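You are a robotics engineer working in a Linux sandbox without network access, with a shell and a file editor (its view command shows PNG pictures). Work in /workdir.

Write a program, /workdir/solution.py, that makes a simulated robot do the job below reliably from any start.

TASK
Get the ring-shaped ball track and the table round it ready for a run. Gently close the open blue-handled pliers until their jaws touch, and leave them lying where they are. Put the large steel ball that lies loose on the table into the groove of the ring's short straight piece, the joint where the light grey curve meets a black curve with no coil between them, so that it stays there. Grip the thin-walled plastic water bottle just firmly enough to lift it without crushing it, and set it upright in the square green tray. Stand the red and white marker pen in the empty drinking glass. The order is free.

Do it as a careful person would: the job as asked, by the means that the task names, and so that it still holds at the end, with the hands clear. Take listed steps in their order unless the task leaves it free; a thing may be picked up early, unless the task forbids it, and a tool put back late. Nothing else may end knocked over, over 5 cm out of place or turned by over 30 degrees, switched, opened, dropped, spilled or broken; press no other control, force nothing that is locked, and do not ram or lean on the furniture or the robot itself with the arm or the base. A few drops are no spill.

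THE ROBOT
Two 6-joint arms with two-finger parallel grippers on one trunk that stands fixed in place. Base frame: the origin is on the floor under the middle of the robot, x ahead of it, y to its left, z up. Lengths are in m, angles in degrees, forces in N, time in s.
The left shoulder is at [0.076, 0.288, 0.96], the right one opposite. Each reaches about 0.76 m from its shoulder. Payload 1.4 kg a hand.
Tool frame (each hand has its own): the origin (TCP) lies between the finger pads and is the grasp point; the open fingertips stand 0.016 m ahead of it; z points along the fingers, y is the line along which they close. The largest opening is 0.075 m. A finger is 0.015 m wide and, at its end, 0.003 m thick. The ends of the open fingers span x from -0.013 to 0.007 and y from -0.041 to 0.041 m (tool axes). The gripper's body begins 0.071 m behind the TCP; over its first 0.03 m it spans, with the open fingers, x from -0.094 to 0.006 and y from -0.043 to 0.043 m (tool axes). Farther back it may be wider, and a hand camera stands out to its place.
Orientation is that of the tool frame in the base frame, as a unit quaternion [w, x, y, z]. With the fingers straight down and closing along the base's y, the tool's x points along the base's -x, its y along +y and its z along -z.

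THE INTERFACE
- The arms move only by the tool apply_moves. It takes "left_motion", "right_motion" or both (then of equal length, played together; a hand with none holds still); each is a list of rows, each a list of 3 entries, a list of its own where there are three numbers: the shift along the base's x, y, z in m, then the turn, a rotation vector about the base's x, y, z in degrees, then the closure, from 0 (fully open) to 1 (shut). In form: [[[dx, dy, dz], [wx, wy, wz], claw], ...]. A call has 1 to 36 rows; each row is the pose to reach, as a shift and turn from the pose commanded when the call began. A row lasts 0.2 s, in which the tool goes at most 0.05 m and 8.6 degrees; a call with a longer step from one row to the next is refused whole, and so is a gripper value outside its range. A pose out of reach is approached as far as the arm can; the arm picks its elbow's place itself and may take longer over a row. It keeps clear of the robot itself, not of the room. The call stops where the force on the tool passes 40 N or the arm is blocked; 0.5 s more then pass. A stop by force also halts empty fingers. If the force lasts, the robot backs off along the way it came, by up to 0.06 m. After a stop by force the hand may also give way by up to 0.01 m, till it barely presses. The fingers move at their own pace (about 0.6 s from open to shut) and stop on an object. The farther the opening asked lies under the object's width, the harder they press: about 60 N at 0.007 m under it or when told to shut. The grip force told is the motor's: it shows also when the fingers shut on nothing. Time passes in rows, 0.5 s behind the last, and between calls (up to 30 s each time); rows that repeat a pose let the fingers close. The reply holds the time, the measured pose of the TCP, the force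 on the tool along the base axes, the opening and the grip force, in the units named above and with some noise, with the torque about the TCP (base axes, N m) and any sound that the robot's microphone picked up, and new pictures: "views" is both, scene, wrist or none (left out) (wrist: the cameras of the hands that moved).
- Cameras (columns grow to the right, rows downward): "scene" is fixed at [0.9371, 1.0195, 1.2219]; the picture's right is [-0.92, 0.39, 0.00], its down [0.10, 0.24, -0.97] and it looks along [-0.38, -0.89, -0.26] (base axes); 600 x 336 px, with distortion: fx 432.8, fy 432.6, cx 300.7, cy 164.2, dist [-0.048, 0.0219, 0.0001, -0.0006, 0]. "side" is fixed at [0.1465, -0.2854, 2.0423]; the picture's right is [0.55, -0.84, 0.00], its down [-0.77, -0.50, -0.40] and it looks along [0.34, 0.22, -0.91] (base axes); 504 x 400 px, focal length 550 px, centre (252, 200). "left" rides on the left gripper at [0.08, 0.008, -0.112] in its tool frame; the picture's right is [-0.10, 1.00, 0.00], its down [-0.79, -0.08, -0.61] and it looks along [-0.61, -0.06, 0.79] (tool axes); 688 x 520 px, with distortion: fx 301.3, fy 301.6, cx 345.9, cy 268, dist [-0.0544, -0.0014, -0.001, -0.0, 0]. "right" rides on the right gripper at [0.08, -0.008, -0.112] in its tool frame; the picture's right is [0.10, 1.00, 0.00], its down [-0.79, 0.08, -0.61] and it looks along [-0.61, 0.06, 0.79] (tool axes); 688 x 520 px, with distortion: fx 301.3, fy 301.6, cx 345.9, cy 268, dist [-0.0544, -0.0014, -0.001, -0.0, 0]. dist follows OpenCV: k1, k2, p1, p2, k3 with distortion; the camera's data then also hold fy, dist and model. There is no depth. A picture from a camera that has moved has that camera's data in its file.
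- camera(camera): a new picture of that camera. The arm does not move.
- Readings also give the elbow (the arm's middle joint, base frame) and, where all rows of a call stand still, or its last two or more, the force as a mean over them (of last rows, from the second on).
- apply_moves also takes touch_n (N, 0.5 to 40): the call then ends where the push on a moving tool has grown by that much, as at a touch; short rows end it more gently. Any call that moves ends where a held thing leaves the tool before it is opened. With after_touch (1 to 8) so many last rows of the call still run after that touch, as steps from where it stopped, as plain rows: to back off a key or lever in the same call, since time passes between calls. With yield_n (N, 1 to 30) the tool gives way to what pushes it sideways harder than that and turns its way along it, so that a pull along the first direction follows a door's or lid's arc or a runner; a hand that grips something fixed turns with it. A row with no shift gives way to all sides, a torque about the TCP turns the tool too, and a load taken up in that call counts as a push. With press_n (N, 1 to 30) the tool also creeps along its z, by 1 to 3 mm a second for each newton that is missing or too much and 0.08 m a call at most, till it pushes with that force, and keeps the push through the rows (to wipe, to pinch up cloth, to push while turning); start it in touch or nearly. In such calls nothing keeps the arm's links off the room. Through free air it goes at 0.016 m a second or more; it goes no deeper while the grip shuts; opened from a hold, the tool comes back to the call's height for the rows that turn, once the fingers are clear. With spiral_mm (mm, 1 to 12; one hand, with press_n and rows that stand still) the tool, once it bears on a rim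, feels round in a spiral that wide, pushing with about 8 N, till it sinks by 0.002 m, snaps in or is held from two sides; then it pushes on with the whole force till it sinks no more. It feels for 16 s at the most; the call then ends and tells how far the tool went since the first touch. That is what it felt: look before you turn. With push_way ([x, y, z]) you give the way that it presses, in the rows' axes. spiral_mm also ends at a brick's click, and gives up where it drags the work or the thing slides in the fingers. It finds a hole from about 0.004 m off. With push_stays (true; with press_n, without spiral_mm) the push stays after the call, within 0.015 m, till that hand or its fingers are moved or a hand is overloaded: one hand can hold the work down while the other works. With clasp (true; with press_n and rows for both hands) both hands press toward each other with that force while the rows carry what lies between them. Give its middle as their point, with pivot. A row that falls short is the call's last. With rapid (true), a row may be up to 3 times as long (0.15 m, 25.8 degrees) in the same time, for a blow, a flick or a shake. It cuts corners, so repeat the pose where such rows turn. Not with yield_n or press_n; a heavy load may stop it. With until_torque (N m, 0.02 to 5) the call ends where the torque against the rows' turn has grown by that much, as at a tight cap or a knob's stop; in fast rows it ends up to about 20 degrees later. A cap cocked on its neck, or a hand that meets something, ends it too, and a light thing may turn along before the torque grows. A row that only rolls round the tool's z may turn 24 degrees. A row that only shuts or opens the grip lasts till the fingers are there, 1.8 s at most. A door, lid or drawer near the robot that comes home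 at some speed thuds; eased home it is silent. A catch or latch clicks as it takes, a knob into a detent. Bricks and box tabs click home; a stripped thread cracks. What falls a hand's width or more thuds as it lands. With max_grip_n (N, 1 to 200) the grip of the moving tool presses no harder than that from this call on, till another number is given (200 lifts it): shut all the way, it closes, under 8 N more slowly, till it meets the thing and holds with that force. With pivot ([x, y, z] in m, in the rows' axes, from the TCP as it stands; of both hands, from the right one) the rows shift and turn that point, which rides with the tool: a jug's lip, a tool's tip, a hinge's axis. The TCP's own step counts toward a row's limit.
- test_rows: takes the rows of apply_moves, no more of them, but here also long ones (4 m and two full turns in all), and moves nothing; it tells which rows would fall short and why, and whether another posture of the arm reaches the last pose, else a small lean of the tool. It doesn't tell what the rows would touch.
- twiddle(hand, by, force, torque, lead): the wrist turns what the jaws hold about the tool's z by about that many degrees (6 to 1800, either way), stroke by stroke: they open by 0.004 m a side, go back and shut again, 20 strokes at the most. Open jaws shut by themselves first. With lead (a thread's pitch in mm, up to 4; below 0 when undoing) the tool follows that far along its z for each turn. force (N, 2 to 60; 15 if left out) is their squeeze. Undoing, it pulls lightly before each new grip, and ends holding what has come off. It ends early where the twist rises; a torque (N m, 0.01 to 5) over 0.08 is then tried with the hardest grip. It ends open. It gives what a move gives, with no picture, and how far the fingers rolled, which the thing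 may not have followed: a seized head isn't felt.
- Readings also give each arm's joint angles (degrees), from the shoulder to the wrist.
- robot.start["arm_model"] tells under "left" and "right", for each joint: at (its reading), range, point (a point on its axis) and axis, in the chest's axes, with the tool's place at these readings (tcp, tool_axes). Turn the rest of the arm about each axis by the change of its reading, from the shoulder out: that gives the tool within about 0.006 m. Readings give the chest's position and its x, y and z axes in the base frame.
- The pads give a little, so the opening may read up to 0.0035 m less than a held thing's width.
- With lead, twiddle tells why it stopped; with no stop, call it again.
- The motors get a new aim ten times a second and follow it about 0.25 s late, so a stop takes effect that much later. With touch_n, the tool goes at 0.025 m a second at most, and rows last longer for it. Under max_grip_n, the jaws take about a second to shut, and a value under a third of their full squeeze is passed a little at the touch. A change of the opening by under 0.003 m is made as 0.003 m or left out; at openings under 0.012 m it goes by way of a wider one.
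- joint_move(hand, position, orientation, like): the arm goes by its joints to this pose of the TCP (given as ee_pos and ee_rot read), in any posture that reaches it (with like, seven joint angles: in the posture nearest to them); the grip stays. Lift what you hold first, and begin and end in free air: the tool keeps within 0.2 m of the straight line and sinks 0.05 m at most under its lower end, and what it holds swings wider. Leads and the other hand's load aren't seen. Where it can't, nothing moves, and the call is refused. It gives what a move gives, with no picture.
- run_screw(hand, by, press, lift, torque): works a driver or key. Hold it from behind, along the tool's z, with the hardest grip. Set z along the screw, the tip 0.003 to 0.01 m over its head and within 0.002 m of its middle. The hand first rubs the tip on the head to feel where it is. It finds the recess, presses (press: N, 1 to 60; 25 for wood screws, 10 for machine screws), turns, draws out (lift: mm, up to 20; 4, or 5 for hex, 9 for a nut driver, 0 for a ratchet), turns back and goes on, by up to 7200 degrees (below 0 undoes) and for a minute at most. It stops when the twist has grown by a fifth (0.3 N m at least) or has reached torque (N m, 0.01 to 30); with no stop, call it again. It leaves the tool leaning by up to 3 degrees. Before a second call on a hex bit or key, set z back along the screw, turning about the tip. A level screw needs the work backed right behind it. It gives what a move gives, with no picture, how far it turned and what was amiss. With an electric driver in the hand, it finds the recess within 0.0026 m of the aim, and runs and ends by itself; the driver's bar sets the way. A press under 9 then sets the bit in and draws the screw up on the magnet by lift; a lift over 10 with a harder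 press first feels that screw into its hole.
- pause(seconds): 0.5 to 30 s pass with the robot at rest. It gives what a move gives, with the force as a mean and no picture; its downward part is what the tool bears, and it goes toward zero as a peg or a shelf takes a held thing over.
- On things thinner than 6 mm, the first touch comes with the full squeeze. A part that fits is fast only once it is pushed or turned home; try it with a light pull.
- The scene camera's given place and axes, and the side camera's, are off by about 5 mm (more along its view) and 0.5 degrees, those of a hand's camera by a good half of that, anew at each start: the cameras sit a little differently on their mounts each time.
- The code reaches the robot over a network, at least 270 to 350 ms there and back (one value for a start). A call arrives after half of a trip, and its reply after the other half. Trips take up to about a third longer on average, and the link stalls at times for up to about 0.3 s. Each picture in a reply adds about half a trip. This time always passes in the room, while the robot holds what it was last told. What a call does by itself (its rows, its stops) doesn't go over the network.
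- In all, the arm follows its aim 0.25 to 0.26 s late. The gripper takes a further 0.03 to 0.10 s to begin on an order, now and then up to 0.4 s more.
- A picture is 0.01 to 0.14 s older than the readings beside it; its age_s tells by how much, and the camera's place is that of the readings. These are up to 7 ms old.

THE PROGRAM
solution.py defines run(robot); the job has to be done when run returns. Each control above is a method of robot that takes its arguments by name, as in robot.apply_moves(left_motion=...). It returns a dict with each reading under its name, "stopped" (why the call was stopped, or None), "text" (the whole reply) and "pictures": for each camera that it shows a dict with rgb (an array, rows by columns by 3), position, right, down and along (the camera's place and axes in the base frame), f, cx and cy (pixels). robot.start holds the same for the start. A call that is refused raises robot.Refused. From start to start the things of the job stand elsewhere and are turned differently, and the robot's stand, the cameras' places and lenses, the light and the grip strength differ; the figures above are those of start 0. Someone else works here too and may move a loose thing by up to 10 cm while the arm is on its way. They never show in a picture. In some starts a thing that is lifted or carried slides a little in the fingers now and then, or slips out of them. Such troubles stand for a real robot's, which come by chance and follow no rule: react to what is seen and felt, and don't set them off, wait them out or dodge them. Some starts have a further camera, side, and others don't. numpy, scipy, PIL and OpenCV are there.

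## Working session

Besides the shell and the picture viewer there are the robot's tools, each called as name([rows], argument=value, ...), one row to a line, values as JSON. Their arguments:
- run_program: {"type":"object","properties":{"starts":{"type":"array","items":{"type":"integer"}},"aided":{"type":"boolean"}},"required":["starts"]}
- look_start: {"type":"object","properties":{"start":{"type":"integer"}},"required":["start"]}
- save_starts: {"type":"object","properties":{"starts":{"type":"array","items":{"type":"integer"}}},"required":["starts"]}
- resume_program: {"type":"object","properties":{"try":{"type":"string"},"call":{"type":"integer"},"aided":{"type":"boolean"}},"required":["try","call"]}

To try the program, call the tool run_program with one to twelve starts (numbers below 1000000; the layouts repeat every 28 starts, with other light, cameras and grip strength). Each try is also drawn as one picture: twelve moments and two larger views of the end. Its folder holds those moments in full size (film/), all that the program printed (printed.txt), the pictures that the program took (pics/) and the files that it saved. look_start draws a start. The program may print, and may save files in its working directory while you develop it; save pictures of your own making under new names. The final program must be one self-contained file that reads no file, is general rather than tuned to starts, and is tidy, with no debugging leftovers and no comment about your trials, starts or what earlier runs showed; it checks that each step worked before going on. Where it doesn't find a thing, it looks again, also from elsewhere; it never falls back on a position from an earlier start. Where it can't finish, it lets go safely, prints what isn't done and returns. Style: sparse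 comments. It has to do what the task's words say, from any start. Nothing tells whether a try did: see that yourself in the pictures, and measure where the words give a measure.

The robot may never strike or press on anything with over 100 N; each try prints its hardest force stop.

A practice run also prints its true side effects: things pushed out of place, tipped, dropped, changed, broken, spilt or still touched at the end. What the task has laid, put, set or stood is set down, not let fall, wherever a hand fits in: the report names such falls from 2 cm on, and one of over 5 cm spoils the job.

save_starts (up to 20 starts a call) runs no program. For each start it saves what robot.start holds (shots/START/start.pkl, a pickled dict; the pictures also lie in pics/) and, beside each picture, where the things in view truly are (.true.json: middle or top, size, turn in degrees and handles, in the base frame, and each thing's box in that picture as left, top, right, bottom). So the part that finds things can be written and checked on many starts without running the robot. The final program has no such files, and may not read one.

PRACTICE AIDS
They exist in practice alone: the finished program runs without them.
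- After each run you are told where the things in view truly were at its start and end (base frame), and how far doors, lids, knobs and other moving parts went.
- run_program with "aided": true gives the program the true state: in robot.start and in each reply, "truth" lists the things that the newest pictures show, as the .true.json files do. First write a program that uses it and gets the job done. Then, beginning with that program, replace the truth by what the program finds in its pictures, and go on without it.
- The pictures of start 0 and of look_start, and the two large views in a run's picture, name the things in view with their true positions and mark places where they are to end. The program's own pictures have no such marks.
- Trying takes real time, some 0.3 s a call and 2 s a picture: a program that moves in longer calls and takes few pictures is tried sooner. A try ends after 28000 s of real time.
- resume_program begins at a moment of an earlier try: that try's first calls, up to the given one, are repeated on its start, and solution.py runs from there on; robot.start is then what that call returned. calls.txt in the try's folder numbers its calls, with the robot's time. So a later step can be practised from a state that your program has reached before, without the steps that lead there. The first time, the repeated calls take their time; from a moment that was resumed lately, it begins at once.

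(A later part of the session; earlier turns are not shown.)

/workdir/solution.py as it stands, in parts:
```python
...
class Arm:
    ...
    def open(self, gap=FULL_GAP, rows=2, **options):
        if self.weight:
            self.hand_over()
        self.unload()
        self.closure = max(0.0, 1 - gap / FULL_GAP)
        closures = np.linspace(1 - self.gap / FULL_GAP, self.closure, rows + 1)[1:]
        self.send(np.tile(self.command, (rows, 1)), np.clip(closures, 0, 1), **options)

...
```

run_program(starts=[215488,57095,515877,460582,420796,267248,199293,170735,785449,69520,65881,183146])

```text
start 215488: the program ran to its end; ended at 1054 s after 431 calls; force stops 0; side effects: none; picture: runs/042_start215488/film.png
truly, at the start (base frame, m): pliers handle middle [0.409, -0.009, 0.755], turned to 25.0 degrees (shut 0.0, open 30.0); large steel ball middle [0.569, 0.082, 0.759], turned 27.0 degrees; straight track groove top [0.655, 0.192, 0.791], turned -10.0 degrees; water bottle middle [0.74, -0.22, 0.856], turned -77.0 degrees; pin tray top [0.601, -0.163, 0.752], turned -135.0 degrees; marker pen middle [0.638, -0.028, 0.759], turned 108.0 degrees; rinsing glass middle [0.769, 0.03, 0.796], turned -38.0 degrees; pin tray middle [0.601, -0.163, 0.76], turned -135.0 degrees; long-nose pliers middle [0.446, 0.021, 0.755], turned -45.0 degrees; lid middle [0.74, -0.22, 0.96], turned -78.0 degrees; speckled track curve middle [0.554, 0.266, 0.787], turned -135.0 degrees; steel ball middle [0.514, 0.376, 0.798], turned -135.0 degrees
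truly, at the end (base frame, m): pliers handle middle [0.41, 0.0, 0.755], turned to -0.0 degrees (shut 0.0, open 30.0); large steel ball middle [0.659, 0.192, 0.809], turned 48.0 degrees; straight track groove top [0.655, 0.192, 0.791], turned -10.0 degrees; water bottle middle [0.603, -0.164, 0.858], turned -79.0 degrees; pin tray top [0.602, -0.163, 0.752], turned -135.0 degrees; marker pen middle [0.75, 0.032, 0.826], turned 157.0 degrees; rinsing glass middle [0.769, 0.03, 0.796], turned -37.0 degrees; coil lead middle [0.483, 0.424, 0.796]; steel ball middle [0.514, 0.376, 0.798], turned -135.0 degrees; taped coil middle [0.517, 0.4, 0.789], turned -98.0 degrees; sensor wire middle [0.581, 0.379, 0.792]; speckled track curve middle [0.554, 0.266, 0.787], turned -135.0 degrees; sensor wire middle [0.46, 0.597, 0.754]; lid middle [0.603, -0.164, 0.962], turned -79.0 degrees; sensor wire middle [0.468, 0.597, 0.755]; coil lead middle [0.489, 0.61, 0.754]
truly, parts that move: pliers handle turns from 0 (shut) to 30 (open) degrees: 25 at the start, -0 to 25 on the way, -0 at the end; tare button slides from 0 (shut) to 2 (open) mm: -0 at the start, -0 to -0 on the way, -0 at the end; scale power button slides from 0 (shut) to 2 (open) mm: -0 at the start, -0 to -0 on the way, -0 at the end
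all done

start 57095: the program ran to its end; ended at 1027 s after 423 calls; force stops 0; side effects: none; picture: runs/042_start57095/film.png
truly, at the start (base frame, m): pliers handle middle [0.445, -0.044, 0.755], turned to 25.0 degrees (shut 0.0, open 30.0); large steel ball middle [0.569, 0.059, 0.759], turned 5.0 degrees; straight track groove top [0.69, 0.156, 0.791], turned -10.0 degrees; water bottle middle [0.798, -0.12, 0.856], turned 150.0 degrees; pin tray top [0.636, -0.198, 0.752], turned -135.0 degrees; marker pen middle [0.578, -0.11, 0.759], turned -156.0 degrees; rinsing glass middle [0.703, -0.001, 0.796], turned -139.0 degrees; long-nose pliers middle [0.481, -0.014, 0.755], turned -45.0 degrees; pin tray middle [0.636, -0.198, 0.76], turned -135.0 degrees; speckled track curve middle [0.589, 0.231, 0.787], turned -135.0 degrees; coil lead middle [0.519, 0.388, 0.796]
truly, at the end (base frame, m): pliers handle middle [0.444, -0.033, 0.755], turned to -0.0 degrees (shut 0.0, open 30.0); large steel ball middle [0.697, 0.156, 0.809], turned 27.0 degrees; straight track groove top [0.69, 0.156, 0.791], turned -10.0 degrees; water bottle middle [0.637, -0.197, 0.858], turned 150.0 degrees; pin tray top [0.636, -0.198, 0.752], turned -135.0 degrees; marker pen middle [0.721, -0.014, 0.827], turned 148.0 degrees; rinsing glass middle [0.703, -0.001, 0.796], turned -139.0 degrees; coil lead middle [0.519, 0.388, 0.796]; taped coil middle [0.552, 0.365, 0.789], turned -98.0 degrees; lid middle [0.637, -0.197, 0.962], turned 150.0 degrees; sensor wire middle [0.496, 0.562, 0.754]; sensor wire middle [0.504, 0.562, 0.755]; sensor wire middle [0.616, 0.331, 0.791]; coil lead middle [0.513, 0.582, 0.752]; coil lead middle [0.524, 0.575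, 0.754]; speckled track curve middle [0.589, 0.231, 0.787], turned -135.0 degrees
truly, parts that move: pliers handle turns from 0 (shut) to 30 (open) degrees: 25 at the start, -0 to 25 on the way, -0 at the end; tare button slides from 0 (shut) to 2 (open) mm: -0 at the start, -0 to -0 on the way, -0 at the end; scale power button slides from 0 (shut) to 2 (open) mm: -0 at the start, -0 to -0 on the way, -0 at the end
all done

start 515877: the program ran to its end; ended at 874 s after 347 calls; force stops 0; side effects: none; picture: runs/042_start515877/film.png
truly, at the start (base frame, m): pliers handle middle [0.374, 0.027, 0.755], turned to 25.0 degrees (shut 0.0, open 30.0); large steel ball middle [0.53, 0.16, 0.759], turned 2.0 degrees; straight track groove top [0.62, 0.227, 0.791], turned -10.0 degrees; water bottle middle [0.753, -0.1, 0.856], turned -116.0 degrees; pin tray top [0.566, -0.127, 0.752], turned -135.0 degrees; marker pen middle [0.506, 0.046, 0.759], turned 138.0 degrees; rinsing glass middle [0.686, 0.055, 0.796], turned -140.0 degrees; pin tray middle [0.566, -0.127, 0.76], turned -135.0 degrees; long-nose pliers middle [0.41, 0.057, 0.755], turned -45.0 degrees; speckled track curve middle [0.518, 0.301, 0.787], turned -135.0 degrees; steel ball middle [0.478, 0.411, 0.798], turned -135.0 degrees; coil lead middle [0.448, 0.459, 0.796]; taped coil middle [0.482, 0.435, 0.789], turned -98.0 degrees; lid middle [0.753, -0.1, 0.96], turned -116.0 degrees; sensor wire middle [0.545, 0.402, 0.791]; straight track piece middle [0.619, 0.223, 0.781], turned -10.0 degrees
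truly, at the end (base frame, m): pliers handle middle [0.372, 0.036, 0.755], turned to 0.0 degrees (shut 0.0, open 30.0); large steel ball middle [0.627, 0.224, 0.808], turned 110.0 degrees; straight track groove top [0.619, 0.224, 0.791], turned -10.0 degrees; water bottle middle [0.564, -0.127, 0.858], turned -116.0 degrees; pin tray top [0.566, -0.127, 0.752], turned -135.0 degrees; marker pen middle [0.688, 0.056, 0.829], turned 46.0 degrees; rinsing glass middle [0.686, 0.055, 0.796], turned -139.0 degrees; coil lead middle [0.448, 0.459, 0.796]; steel ball middle [0.478, 0.411, 0.798], turned -135.0 degrees; taped coil middle [0.482, 0.435, 0.789], turned -98.0 degrees; sensor wire middle [0.545, 0.402, 0.791]; sensor wire middle [0.546, 0.414, 0.792]; speckled track curve middle [0.518, 0.301, 0.787], turned -135.0 degrees; lid middle [0.564, -0.127, 0.962], turned -116.0 degrees; sensor wire middle [0.425, 0.632, 0.754]; sensor wire middle [0.433, 0.632, 0.755]
truly, parts that move: pliers handle turns from 0 (shut) to 30 (open) degrees: 25 at the start, -0 to 25 on the way, 0 at the end; tare button slides from 0 (shut) to 2 (open) mm: -0 at the start, -0 to -0 on the way, -0 at the end; scale power button slides from 0 (shut) to 2 (open) mm: -0 at the start, -0 to -0 on the way, -0 at the end
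all done

start 460582: the program ran to its end; ended at 852 s after 353 calls; force stops 0; side effects: none; picture: runs/042_start460582/film.png
truly, at the start (base frame, m): pliers handle middle [0.339, -0.009, 0.755], turned to 25.0 degrees (shut 0.0, open 30.0); large steel ball middle [0.522, 0.103, 0.759], turned 132.0 degrees; straight track groove top [0.584, 0.192, 0.791], turned -10.0 degrees; water bottle middle [0.631, -0.1, 0.856], turned 176.0 degrees; pin tray top [0.53, -0.163, 0.752], turned -135.0 degrees; marker pen middle [0.494, -0.079, 0.759], turned -145.0 degrees; rinsing glass middle [0.59, 0.024, 0.796], turned -58.0 degrees; steel ball middle [0.443, 0.376, 0.798], turned -135.0 degrees; speckled track curve middle [0.483, 0.266, 0.787], turned -135.0 degrees; taped coil middle [0.446, 0.4, 0.789], turned -98.0 degrees; coil lead middle [0.412, 0.424, 0.796]; sensor wire middle [0.51, 0.366, 0.791]; sensor wire middle [0.511, 0.379, 0.792]; jumper wire middle [0.586, 0.385, 0.796]; jumper wire middle [0.598, 0.368, 0.799]; pin tray middle [0.53, -0.163, 0.76], turned -135.0 degrees
truly, at the end (base frame, m): pliers handle middle [0.338, 0.002, 0.755], turned to -0.0 degrees (shut 0.0, open 30.0); large steel ball middle [0.588, 0.192, 0.809], turned 153.0 degrees; straight track groove top [0.584, 0.192, 0.791], turned -10.0 degrees; water bottle middle [0.529, -0.164, 0.858], turned 176.0 degrees; pin tray top [0.53, -0.163, 0.752], turned -135.0 degrees; marker pen middle [0.603, 0.024, 0.824], turned -14.0 degrees; rinsing glass middle [0.59, 0.024, 0.796], turned -58.0 degrees; coil lead middle [0.412, 0.424, 0.796]; steel ball middle [0.443, 0.376, 0.798], turned -135.0 degrees; taped coil middle [0.446, 0.4, 0.789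], turned -98.0 degrees; sensor wire middle [0.511, 0.379, 0.792]; sensor wire middle [0.51, 0.366, 0.791]; lid middle [0.529, -0.164, 0.962], turned 176.0 degrees; speckled track curve middle [0.483, 0.266, 0.787], turned -135.0 degrees; sensor wire middle [0.39, 0.597, 0.754]; charcoal track curve middle [0.525, 0.519, 0.783], turned -135.0 degrees
truly, parts that move: pliers handle turns from 0 (shut) to 30 (open) degrees: 25 at the start, -0 to 25 on the way, -0 at the end; tare button slides from 0 (shut) to 2 (open) mm: -0 at the start, -0 to -0 on the way, -0 at the end; scale power button slides from 0 (shut) to 2 (open) mm: -0 at the start, -0 to -0 on the way, -0 at the end
all done

start 420796: the program ran to its end; ended at 865 s after 342 calls; force stops 0; side effects: none; picture: runs/042_start420796/film.png
truly, at the start (base frame, m): pliers handle middle [0.445, -0.044, 0.755], turned to 25.0 degrees (shut 0.0, open 30.0); large steel ball middle [0.627, 0.062, 0.759], turned 177.0 degrees; straight track groove top [0.69, 0.156, 0.791], turned -10.0 degrees; water bottle middle [0.742, -0.103, 0.856], turned 26.0 degrees; pin tray top [0.636, -0.198, 0.752], turned -135.0 degrees; marker pen middle [0.499, -0.145, 0.759], turned 137.0 degrees; rinsing glass middle [0.706, 0.021, 0.796], turned 36.0 degrees; coil lead middle [0.519, 0.388, 0.796]; steel ball middle [0.549, 0.341, 0.798], turned -135.0 degrees; taped coil middle [0.552, 0.365, 0.789], turned -98.0 degrees; long-nose pliers middle [0.481, -0.014, 0.755], turned -45.0 degrees; speckled track curve middle [0.589, 0.231, 0.787], turned -135.0 degrees; sensor wire middle [0.616, 0.331, 0.791]; sensor wire middle [0.617, 0.344, 0.792]; sensor wire middle [0.496, 0.562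, 0.754]; sensor wire middle [0.504, 0.562, 0.755]
truly, at the end (base frame, m): pliers handle middle [0.442, -0.041, 0.755], turned to -0.0 degrees (shut 0.0, open 30.0); large steel ball middle [0.693, 0.152, 0.809], turned -165.0 degrees; straight track groove top [0.69, 0.152, 0.791], turned -10.0 degrees; water bottle middle [0.639, -0.198, 0.858], turned 25.0 degrees; pin tray top [0.636, -0.198, 0.752], turned -135.0 degrees; marker pen middle [0.706, 0.022, 0.829], turned 34.0 degrees; rinsing glass middle [0.706, 0.021, 0.796], turned 36.0 degrees; taped coil middle [0.552, 0.365, 0.789], turned -98.0 degrees; sensor wire middle [0.496, 0.562, 0.754]; sensor wire middle [0.504, 0.562, 0.755]; sensor wire middle [0.617, 0.344, 0.792]; lid middle [0.639, -0.198, 0.962], turned 25.0 degrees; sensor wire middle [0.616, 0.331, 0.791]; coil lead middle [0.513, 0.582, 0.752]; coil lead middle [0.524, 0.575, 0.754]; speckled track curve middle [0.589, 0.231, 0.787], turned -135.0 degrees
truly, parts that move: pliers handle turns from 0 (shut) to 30 (open) degrees: 25 at the start, -0 to 25 on the way, -0 at the end; tare button slides from 0 (shut) to 2 (open) mm: -0 at the start, -0 to -0 on the way, -0 at the end; scale power button slides from 0 (shut) to 2 (open) mm: -0 at the start, -0 to -0 on the way, -0 at the end
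all done

start 267248: the program ran to its end; ended at 868 s after 353 calls; force stops 0; side effects: none; picture: runs/042_start267248/film.png
truly, at the start (base frame, m): pliers handle middle [0.374, 0.027, 0.755], turned to 25.0 degrees (shut 0.0, open 30.0); large steel ball middle [0.532, 0.122, 0.759], turned -52.0 degrees; straight track groove top [0.62, 0.227, 0.791], turned -10.0 degrees; water bottle middle [0.754, 0.022, 0.856], turned 172.0 degrees; pin tray top [0.566, -0.127, 0.752], turned -135.0 degrees; marker pen middle [0.465, -0.059, 0.759], turned 28.0 degrees; rinsing glass middle [0.573, 0.06, 0.796], turned -127.0 degrees; pin tray middle [0.566, -0.127, 0.76], turned -135.0 degrees; long-nose pliers middle [0.41, 0.057, 0.755], turned -45.0 degrees; speckled track curve middle [0.518, 0.301, 0.787], turned -135.0 degrees; steel ball middle [0.478, 0.411, 0.798], turned -135.0 degrees; coil lead middle [0.448, 0.459, 0.796]; taped coil middle [0.482, 0.435, 0.789], turned -98.0 degrees; straight track piece middle [0.619, 0.223, 0.781], turned -10.0 degrees; sensor wire middle [0.545, 0.402, 0.791]; sensor wire middle [0.546, 0.414, 0.792]
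truly, at the end (base frame, m): pliers handle middle [0.373, 0.037, 0.755], turned to -0.0 degrees (shut 0.0, open 30.0); large steel ball middle [0.625, 0.227, 0.809], turned -18.0 degrees; straight track groove top [0.62, 0.227, 0.791], turned -10.0 degrees; water bottle middle [0.571, -0.132, 0.858], turned 161.0 degrees; pin tray top [0.566, -0.127, 0.752], turned -135.0 degrees; marker pen middle [0.595, 0.062, 0.827], turned -179.0 degrees; rinsing glass middle [0.573, 0.06, 0.796], turned -127.0 degrees; coil lead middle [0.448, 0.459, 0.796]; steel ball middle [0.478, 0.411, 0.798], turned -135.0 degrees; taped coil middle [0.482, 0.435, 0.789], turned -98.0 degrees; sensor wire middle [0.545, 0.402, 0.791]; sensor wire middle [0.546, 0.414, 0.792]; speckled track curve middle [0.518, 0.301, 0.787], turned -135.0 degrees; lid middle [0.571, -0.132, 0.962], turned 161.0 degrees; sensor wire middle [0.425, 0.632, 0.754]; sensor wire middle [0.433, 0.632, 0.755]
truly, parts that move: pliers handle turns from 0 (shut) to 30 (open) degrees: 25 at the start, -0 to 25 on the way, -0 at the end; tare button slides from 0 (shut) to 2 (open) mm: -0 at the start, -0 to -0 on the way, -0 at the end; scale power button slides from 0 (shut) to 2 (open) mm: -0 at the start, -0 to -0 on the way, -0 at the end
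all done

start 199293: the program ran to its end; ended at 1012 s after 393 calls; force stops 0; side effects: none; picture: runs/042_start199293/film.png
truly, at the start (base frame, m): pliers handle middle [0.409, -0.009, 0.755], turned to 25.0 degrees (shut 0.0, open 30.0); large steel ball middle [0.544, 0.095, 0.759], turned -75.0 degrees; straight track groove top [0.655, 0.192, 0.791], turned -10.0 degrees; water bottle middle [0.81, -0.175, 0.856], turned 51.0 degrees; pin tray top [0.601, -0.163, 0.752], turned -135.0 degrees; marker pen middle [0.59, -0.044, 0.759], turned -42.0 degrees; rinsing glass middle [0.727, 0.006, 0.796], turned 103.0 degrees; coil lead middle [0.483, 0.424, 0.796]; taped coil middle [0.517, 0.4, 0.789], turned -98.0 degrees; speckled track curve middle [0.554, 0.266, 0.787], turned -135.0 degrees; sensor wire middle [0.581, 0.366, 0.791]; pin tray middle [0.601, -0.163, 0.76], turned -135.0 degrees; jumper wire middle [0.656, 0.385, 0.796]; jumper wire middle [0.669, 0.368, 0.799]; controller board middle [0.638, 0.407, 0.757], turned 5.0 degrees; jumper wire middle [0.672, 0.38, 0.791]
truly, at the end (base frame, m): pliers handle middle [0.408, -0.002, 0.755], turned to -0.0 degrees (shut 0.0, open 30.0); large steel ball middle [0.658, 0.19, 0.809], turned -52.0 degrees; straight track groove top [0.655, 0.189, 0.791], turned -10.0 degrees; water bottle middle [0.6, -0.161, 0.858], turned 65.0 degrees; pin tray top [0.601, -0.163, 0.752], turned -135.0 degrees; marker pen middle [0.707, -0.002, 0.827], turned 26.0 degrees; rinsing glass middle [0.727, 0.006, 0.796], turned 103.0 degrees; coil lead middle [0.483, 0.424, 0.796]; taped coil middle [0.517, 0.4, 0.789], turned -98.0 degrees; speckled track curve middle [0.554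, 0.266, 0.787], turned -135.0 degrees; sensor wire middle [0.46, 0.597, 0.754]; lid middle [0.6, -0.161, 0.962], turned 65.0 degrees; sensor wire middle [0.468, 0.597, 0.755]; coil lead middle [0.489, 0.61, 0.754]; coil lead middle [0.478, 0.617, 0.752]; charcoal track curve middle [0.596, 0.519, 0.783], turned -135.0 degrees
truly, parts that move: pliers handle turns from 0 (shut) to 30 (open) degrees: 25 at the start, -0 to 25 on the way, -0 at the end; tare button slides from 0 (shut) to 2 (open) mm: -0 at the start, -0 to -0 on the way, -0 at the end; scale power button slides from 0 (shut) to 2 (open) mm: -0 at the start, -0 to -0 on the way, -0 at the end
all done

start 170735: the program ran to its end; ended at 849 s after 342 calls; force stops 0; side effects: none; picture: runs/042_start170735/film.png
truly, at the start (base frame, m): pliers handle middle [0.374, -0.044, 0.755], turned to 25.0 degrees (shut 0.0, open 30.0); large steel ball middle [0.54, 0.064, 0.759], turned 23.0 degrees; straight track groove top [0.62, 0.156, 0.791], turned -10.0 degrees; water bottle middle [0.771, -0.153, 0.856], turned 147.0 degrees; pin tray top [0.566, -0.198, 0.752], turned -135.0 degrees; marker pen middle [0.402, -0.119, 0.759], turned -48.0 degrees; rinsing glass middle [0.618, 0.0, 0.796], turned -86.0 degrees; long-nose pliers middle [0.41, -0.014, 0.755], turned -45.0 degrees; speckled track curve middle [0.518, 0.231, 0.787], turned -135.0 degrees; pin tray middle [0.566, -0.198, 0.76], turned -135.0 degrees; steel ball middle [0.478, 0.341, 0.798], turned -135.0 degrees; coil lead middle [0.448, 0.388, 0.796]; taped coil middle [0.482, 0.365, 0.789], turned -98.0 degrees; sensor wire middle [0.545, 0.331, 0.791]; sensor wire middle [0.546, 0.344, 0.792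]; straight track piece middle [0.619, 0.152, 0.781], turned -10.0 degrees
truly, at the end (base frame, m): pliers handle middle [0.372, -0.032, 0.755], turned to -0.0 degrees (shut 0.0, open 30.0); large steel ball middle [0.624, 0.157, 0.809], turned 59.0 degrees; straight track groove top [0.62, 0.157, 0.791], turned -10.0 degrees; water bottle middle [0.563, -0.197, 0.858], turned 150.0 degrees; pin tray top [0.566, -0.198, 0.752], turned -135.0 degrees; marker pen middle [0.628, 0.006, 0.829], turned 45.0 degrees; rinsing glass middle [0.618, 0.0, 0.796], turned -86.0 degrees; coil lead middle [0.448, 0.388, 0.796]; steel ball middle [0.478, 0.341, 0.798], turned -135.0 degrees; taped coil middle [0.482, 0.365, 0.789], turned -98.0 degrees; lid middle [0.563, -0.197, 0.962], turned 150.0 degrees; sensor wire middle [0.425, 0.562, 0.754]; sensor wire middle [0.433, 0.562, 0.755]; coil lead middle [0.454, 0.575, 0.754]; speckled track curve middle [0.518, 0.231, 0.787], turned -135.0 degrees; coil lead middle [0.442, 0.582, 0.752]
truly, parts that move: pliers handle turns from 0 (shut) to 30 (open) degrees: 25 at the start, -0 to 25 on the way, -0 at the end; tare button slides from 0 (shut) to 2 (open) mm: -0 at the start, -0 to -0 on the way, -0 at the end; scale power button slides from 0 (shut) to 2 (open) mm: -0 at the start, -0 to -0 on the way, -0 at the end
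all done

start 785449: the program ran to its end; ended at 1032 s after 412 calls; force stops 0; side effects: none; picture: runs/042_start785449/film.png
truly, at the start (base frame, m): pliers handle middle [0.409, -0.009, 0.755], turned to 25.0 degrees (shut 0.0, open 30.0); large steel ball middle [0.542, 0.092, 0.759], turned -178.0 degrees; straight track groove top [0.655, 0.192, 0.791], turned -10.0 degrees; water bottle middle [0.772, 0.001, 0.856], turned 172.0 degrees; pin tray top [0.601, -0.163, 0.752], turned -135.0 degrees; marker pen middle [0.516, -0.064, 0.759], turned -135.0 degrees; rinsing glass middle [0.631, 0.052, 0.796], turned 21.0 degrees; pin tray middle [0.601, -0.163, 0.76], turned -135.0 degrees; long-nose pliers middle [0.446, 0.021, 0.755], turned -45.0 degrees; speckled track curve middle [0.554, 0.266, 0.787], turned -135.0 degrees
truly, at the end (base frame, m): pliers handle middle [0.41, 0.003, 0.755], turned to -0.0 degrees (shut 0.0, open 30.0); large steel ball middle [0.66, 0.191, 0.809], turned -159.0 degrees; straight track groove top [0.655, 0.191, 0.791], turned -10.0 degrees; water bottle middle [0.599, -0.161, 0.858], turned 168.0 degrees; pin tray top [0.601, -0.163, 0.752], turned -135.0 degrees; marker pen middle [0.65, 0.047, 0.827], turned -16.0 degrees; rinsing glass middle [0.631, 0.052, 0.796], turned 21.0 degrees; coil lead middle [0.483, 0.424, 0.796]; taped coil middle [0.517, 0.4, 0.789], turned -98.0 degrees; speckled track curve middle [0.554, 0.266, 0.787], turned -135.0 degrees; lid middle [0.599, -0.161, 0.962], turned 168.0 degrees; sensor wire middle [0.46, 0.597, 0.754]; sensor wire middle [0.468, 0.597, 0.755]; coil lead middle [0.489, 0.61, 0.754]; coil lead middle [0.478, 0.617, 0.752]; charcoal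 track curve middle [0.596, 0.519, 0.783], turned -135.0 degrees
truly, parts that move: pliers handle turns from 0 (shut) to 30 (open) degrees: 25 at the start, -0 to 25 on the way, -0 at the end; tare button slides from 0 (shut) to 2 (open) mm: -0 at the start, -0 to -0 on the way, -0 at the end; scale power button slides from 0 (shut) to 2 (open) mm: -0 at the start, -0 to -0 on the way, -0 at the end
all done

start 69520: the program ran to its end; ended at 1052 s after 408 calls; force stops 0; side effects: none; picture: runs/042_start69520/film.png
truly, at the start (base frame, m): pliers handle middle [0.374, -0.044, 0.755], turned to 25.0 degrees (shut 0.0, open 30.0); large steel ball middle [0.532, 0.041, 0.759], turned 74.0 degrees; straight track groove top [0.62, 0.156, 0.791], turned -10.0 degrees; water bottle middle [0.787, -0.213, 0.856], turned 104.0 degrees; pin tray top [0.566, -0.198, 0.752], turned -135.0 degrees; marker pen middle [0.478, -0.136, 0.759], turned 19.0 degrees; rinsing glass middle [0.615, -0.001, 0.796], turned -178.0 degrees; coil lead middle [0.448, 0.388, 0.796]; steel ball middle [0.478, 0.341, 0.798], turned -135.0 degrees; taped coil middle [0.482, 0.365, 0.789], turned -98.0 degrees; long-nose pliers middle [0.41, -0.014, 0.755], turned -45.0 degrees; speckled track curve middle [0.518, 0.231, 0.787], turned -135.0 degrees; sensor wire middle [0.545, 0.331, 0.791]; sensor wire middle [0.546, 0.344, 0.792]; jumper wire middle [0.621, 0.35, 0.796]; sensor wire middle [0.425, 0.562, 0.754]
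truly, at the end (base frame, m): pliers handle middle [0.373, -0.033, 0.755], turned to -0.0 degrees (shut 0.0, open 30.0); large steel ball middle [0.626, 0.156, 0.809], turned 94.0 degrees; straight track groove top [0.62, 0.156, 0.791], turned -10.0 degrees; water bottle middle [0.563, -0.195, 0.858], turned 105.0 degrees; pin tray top [0.566, -0.198, 0.752], turned -135.0 degrees; marker pen middle [0.636, -0.01, 0.828], turned 159.0 degrees; rinsing glass middle [0.615, -0.001, 0.796], turned -178.0 degrees; coil lead middle [0.448, 0.388, 0.796]; taped coil middle [0.482, 0.365, 0.789], turned -98.0 degrees; lid middle [0.563, -0.195, 0.962], turned 105.0 degrees; sensor wire middle [0.425, 0.562, 0.754]; sensor wire middle [0.433, 0.562, 0.755]; coil lead middle [0.454, 0.575, 0.754]; coil lead middle [0.442, 0.582, 0.752]; charcoal track curve middle [0.56, 0.483, 0.783], turned -135.0 degrees; speckled track curve middle [0.518, 0.231, 0.787], turned -135.0 degrees
truly, parts that move: pliers handle turns from 0 (shut) to 30 (open) degrees: 25 at the start, -0 to 25 on the way, -0 at the end; tare button slides from 0 (shut) to 2 (open) mm: -0 at the start, -0 to -0 on the way, -0 at the end; scale power button slides from 0 (shut) to 2 (open) mm: -0 at the start, -0 to -0 on the way, -0 at the end
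all done

start 65881: the program ran to its end; ended at 1128 s after 438 calls; force stops 0; side effects: none; picture: runs/042_start65881/film.png
truly, at the start (base frame, m): pliers handle middle [0.445, -0.044, 0.755], turned to 25.0 degrees (shut 0.0, open 30.0); large steel ball middle [0.614, 0.074, 0.759], turned 158.0 degrees; straight track groove top [0.69, 0.156, 0.791], turned -10.0 degrees; water bottle middle [0.774, -0.25, 0.856], turned -89.0 degrees; pin tray top [0.636, -0.198, 0.752], turned -135.0 degrees; marker pen middle [0.542, -0.124, 0.759], turned -128.0 degrees; rinsing glass middle [0.686, -0.035, 0.796], turned 67.0 degrees; coil lead middle [0.519, 0.388, 0.796]; steel ball middle [0.549, 0.341, 0.798], turned -135.0 degrees; taped coil middle [0.552, 0.365, 0.789], turned -98.0 degrees; long-nose pliers middle [0.481, -0.014, 0.755], turned -45.0 degrees; speckled track curve middle [0.589, 0.231, 0.787], turned -135.0 degrees; sensor wire middle [0.616, 0.331, 0.791]; sensor wire middle [0.617, 0.344, 0.792]; sensor wire middle [0.496, 0.562, 0.754]; sensor wire middle [0.504, 0.562, 0.755]
truly, at the end (base frame, m): pliers handle middle [0.444, -0.033, 0.755], turned to -0.0 degrees (shut 0.0, open 30.0); large steel ball middle [0.698, 0.156, 0.808], turned 158.0 degrees; straight track groove top [0.69, 0.156, 0.791], turned -10.0 degrees; water bottle middle [0.637, -0.201, 0.858], turned -79.0 degrees; pin tray top [0.636, -0.198, 0.752], turned -135.0 degrees; marker pen middle [0.697, -0.041, 0.822], turned 150.0 degrees; rinsing glass middle [0.686, -0.035, 0.796], turned 67.0 degrees; coil lead middle [0.519, 0.388, 0.796]; taped coil middle [0.552, 0.365, 0.789], turned -98.0 degrees; sensor wire middle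 [0.496, 0.562, 0.754]; sensor wire middle [0.504, 0.562, 0.755]; lid middle [0.637, -0.201, 0.962], turned -79.0 degrees; coil lead middle [0.513, 0.582, 0.752]; coil lead middle [0.524, 0.575, 0.754]; speckled track curve middle [0.589, 0.231, 0.787], turned -135.0 degrees; charcoal track curve middle [0.631, 0.483, 0.783], turned -135.0 degrees
truly, parts that move: pliers handle turns from 0 (shut) to 30 (open) degrees: 25 at the start, -0 to 25 on the way, -0 at the end; tare button slides from 0 (shut) to 2 (open) mm: -0 at the start, -0 to -0 on the way, -0 at the end; scale power button slides from 0 (shut) to 2 (open) mm: -0 at the start, -0 to -0 on the way, -0 at the end
put the ball in the groove: no ball at the known place
all done

start 183146: the program ran to its end; ended at 902 s after 359 calls; force stops 0; side effects: none; picture: runs/042_start183146/film.png
truly, at the start (base frame, m): pliers handle middle [0.339, -0.009, 0.755], turned to 25.0 degrees (shut 0.0, open 30.0); large steel ball middle [0.476, 0.078, 0.759], turned -71.0 degrees; straight track groove top [0.584, 0.192, 0.791], turned -10.0 degrees; water bottle middle [0.75, -0.098, 0.856], turned -53.0 degrees; pin tray top [0.53, -0.163, 0.752], turned -135.0 degrees; marker pen middle [0.445, -0.064, 0.759], turned -135.0 degrees; rinsing glass middle [0.555, 0.043, 0.796], turned 175.0 degrees; long-nose pliers middle [0.375, 0.021, 0.755], turned -45.0 degrees; speckled track curve middle [0.483, 0.266, 0.787], turned -135.0 degrees; pin tray middle [0.53, -0.163, 0.76], turned -135.0 degrees; steel ball middle [0.443, 0.376, 0.798], turned -135.0 degrees; coil lead middle [0.412, 0.424, 0.796]; taped coil middle [0.446, 0.4, 0.789], turned -98.0 degrees; straight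 track piece middle [0.583, 0.187, 0.781], turned -10.0 degrees; sensor wire middle [0.51, 0.366, 0.791]; sensor wire middle [0.511, 0.379, 0.792]
truly, at the end (base frame, m): pliers handle middle [0.337, 0.0, 0.755], turned to 0.0 degrees (shut 0.0, open 30.0); large steel ball middle [0.589, 0.191, 0.809], turned -52.0 degrees; straight track groove top [0.584, 0.191, 0.791], turned -10.0 degrees; water bottle middle [0.527, -0.162, 0.858], turned -60.0 degrees; pin tray top [0.53, -0.163, 0.752], turned -135.0 degrees; marker pen middle [0.576, 0.039, 0.827], turned -10.0 degrees; rinsing glass middle [0.555, 0.043, 0.796], turned 175.0 degrees; coil lead middle [0.412, 0.424, 0.796]; steel ball middle [0.443, 0.376, 0.798], turned -135.0 degrees; taped coil middle [0.446, 0.4, 0.789], turned -98.0 degrees; sensor wire middle [0.511, 0.379, 0.792]; sensor wire middle [0.51, 0.366, 0.791]; lid middle [0.527, -0.162, 0.962], turned -60.0 degrees; speckled track curve middle [0.483, 0.266, 0.787], turned -135.0 degrees; sensor wire middle [0.39, 0.597, 0.754]; charcoal track curve middle [0.525, 0.519, 0.783], turned -135.0 degrees
truly, parts that move: pliers handle turns from 0 (shut) to 30 (open) degrees: 25 at the start, -0 to 25 on the way, 0 at the end; tare button slides from 0 (shut) to 2 (open) mm: -0 at the start, -0 to -0 on the way, -0 at the end; scale power button slides from 0 (shut) to 2 (open) mm: -0 at the start, -0 to -0 on the way, -0 at the end
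all done
```

```bash
cd /workdir && cmp solution.py keep/solution_041.py && echo same && python -c "import ast;ast.parse(open('solution.py').read());print('parses')" && wc -l solution.py && grep -nE "open\(|pickle|np\.load|imread|imwrite|truth|\.save" solution.py; grep -nE "#" solution.py | head -60
```

```text
same
parses
1816 solution.py
1139:            self.open()
1141:    def open(self, gap=FULL_GAP, rows=2, **options):
1335:    arm.open(gap)
1347:    arm.open(width + 0.006)
1396:    arm.open(gap, rows=4)
1409:            arm.open(arm.gap + 0.02, rows=4)
1444:        arm.open(width + 0.004)
1445:        arm.open(0.006, rows=36, max_grip_n=PLIERS_FORCE)
1447:        arm.open(width + 0.008, rows=4)
1482:    arm.open(width + 0.008, rows=4)
1655:    arm.open(rows=4)
1768:    arm.open(0.045, rows=5)
18:# Shapes of the things, in metres.
24:# One handle of the shut pliers, from the pivot.
29:# Corners of the track's cross-section: inward from the groove, height, and the side that is solid.
93:# ---------------------------------------------------------------- kinematics
95:# Joints, in degrees: yaw, shoulder, elbow, wrist pitch, wrist swing, roll.
163:# ---------------------------------------------------------------- cameras and calibration
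167:# Errors of an arm: joint offsets (degrees), the camera mount's turn (degrees) and shift (mm), the give of
168:# shoulder, elbow and wrist under their own weight (degrees per N m), and the tool's shift at WORK_POSE (mm).
456:# ---------------------------------------------------------------- finding things
524:# A pattern is a list of (layer, height, weight, points): where, in the thing's own frame, the layer
525:# should show (weight above 0) or should not (weight below 0).
561:    # The ball mirrors the wood in its lower part, so its pale patch lies above its middle.
740:        # Its ends may lie outside the picture, so only a large shift along it is believed.
747:# ---------------------------------------------------------------- obstacles
749:# The robot is covered by balls (x, y, z, radius); a solid is a function that gives the distance to it.
842:# ---------------------------------------------------------------- moving the arms
847:# How far a joint's command has to lead it, going down and going up (degrees); refined as the arm moves.
849:GIVE = np.array([0.72, 0.72, 0.72, 5, 5, 5])  # degrees per N m
1019:        if blocked and self.weight:  # the arm has sagged since the stop
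1197:# ---------------------------------------------------------------- the scene
1307:# ---------------------------------------------------------------- picking up and putting down
1352:    # The thing lines up with the pads; its x is taken toward the camera's side.
1421:# ---------------------------------------------------------------- the pliers
1442:        if again:  # the fingers may have met the pivot
1453:# ---------------------------------------------------------------- the ball
1463:    # The groove opens toward the inside of the ring, and the hand leans the same way.
1479:    arm.look()  # refits the arm's errors for this posture
1487:# ---------------------------------------------------------------- the bottle
1490:# Under the load, the hand flexes outward by about this much, which its motors do not read.
1492:# The robot gives up a command if a call ends with the hand farther than about this from it.
1660:# ---------------------------------------------------------------- the pen
1751:        arm.look()  # refits the arm's errors for this posture
1775:# ---------------------------------------------------------------- the job
1793:        # A step that finds no way waits for the others, which may clear one.
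```

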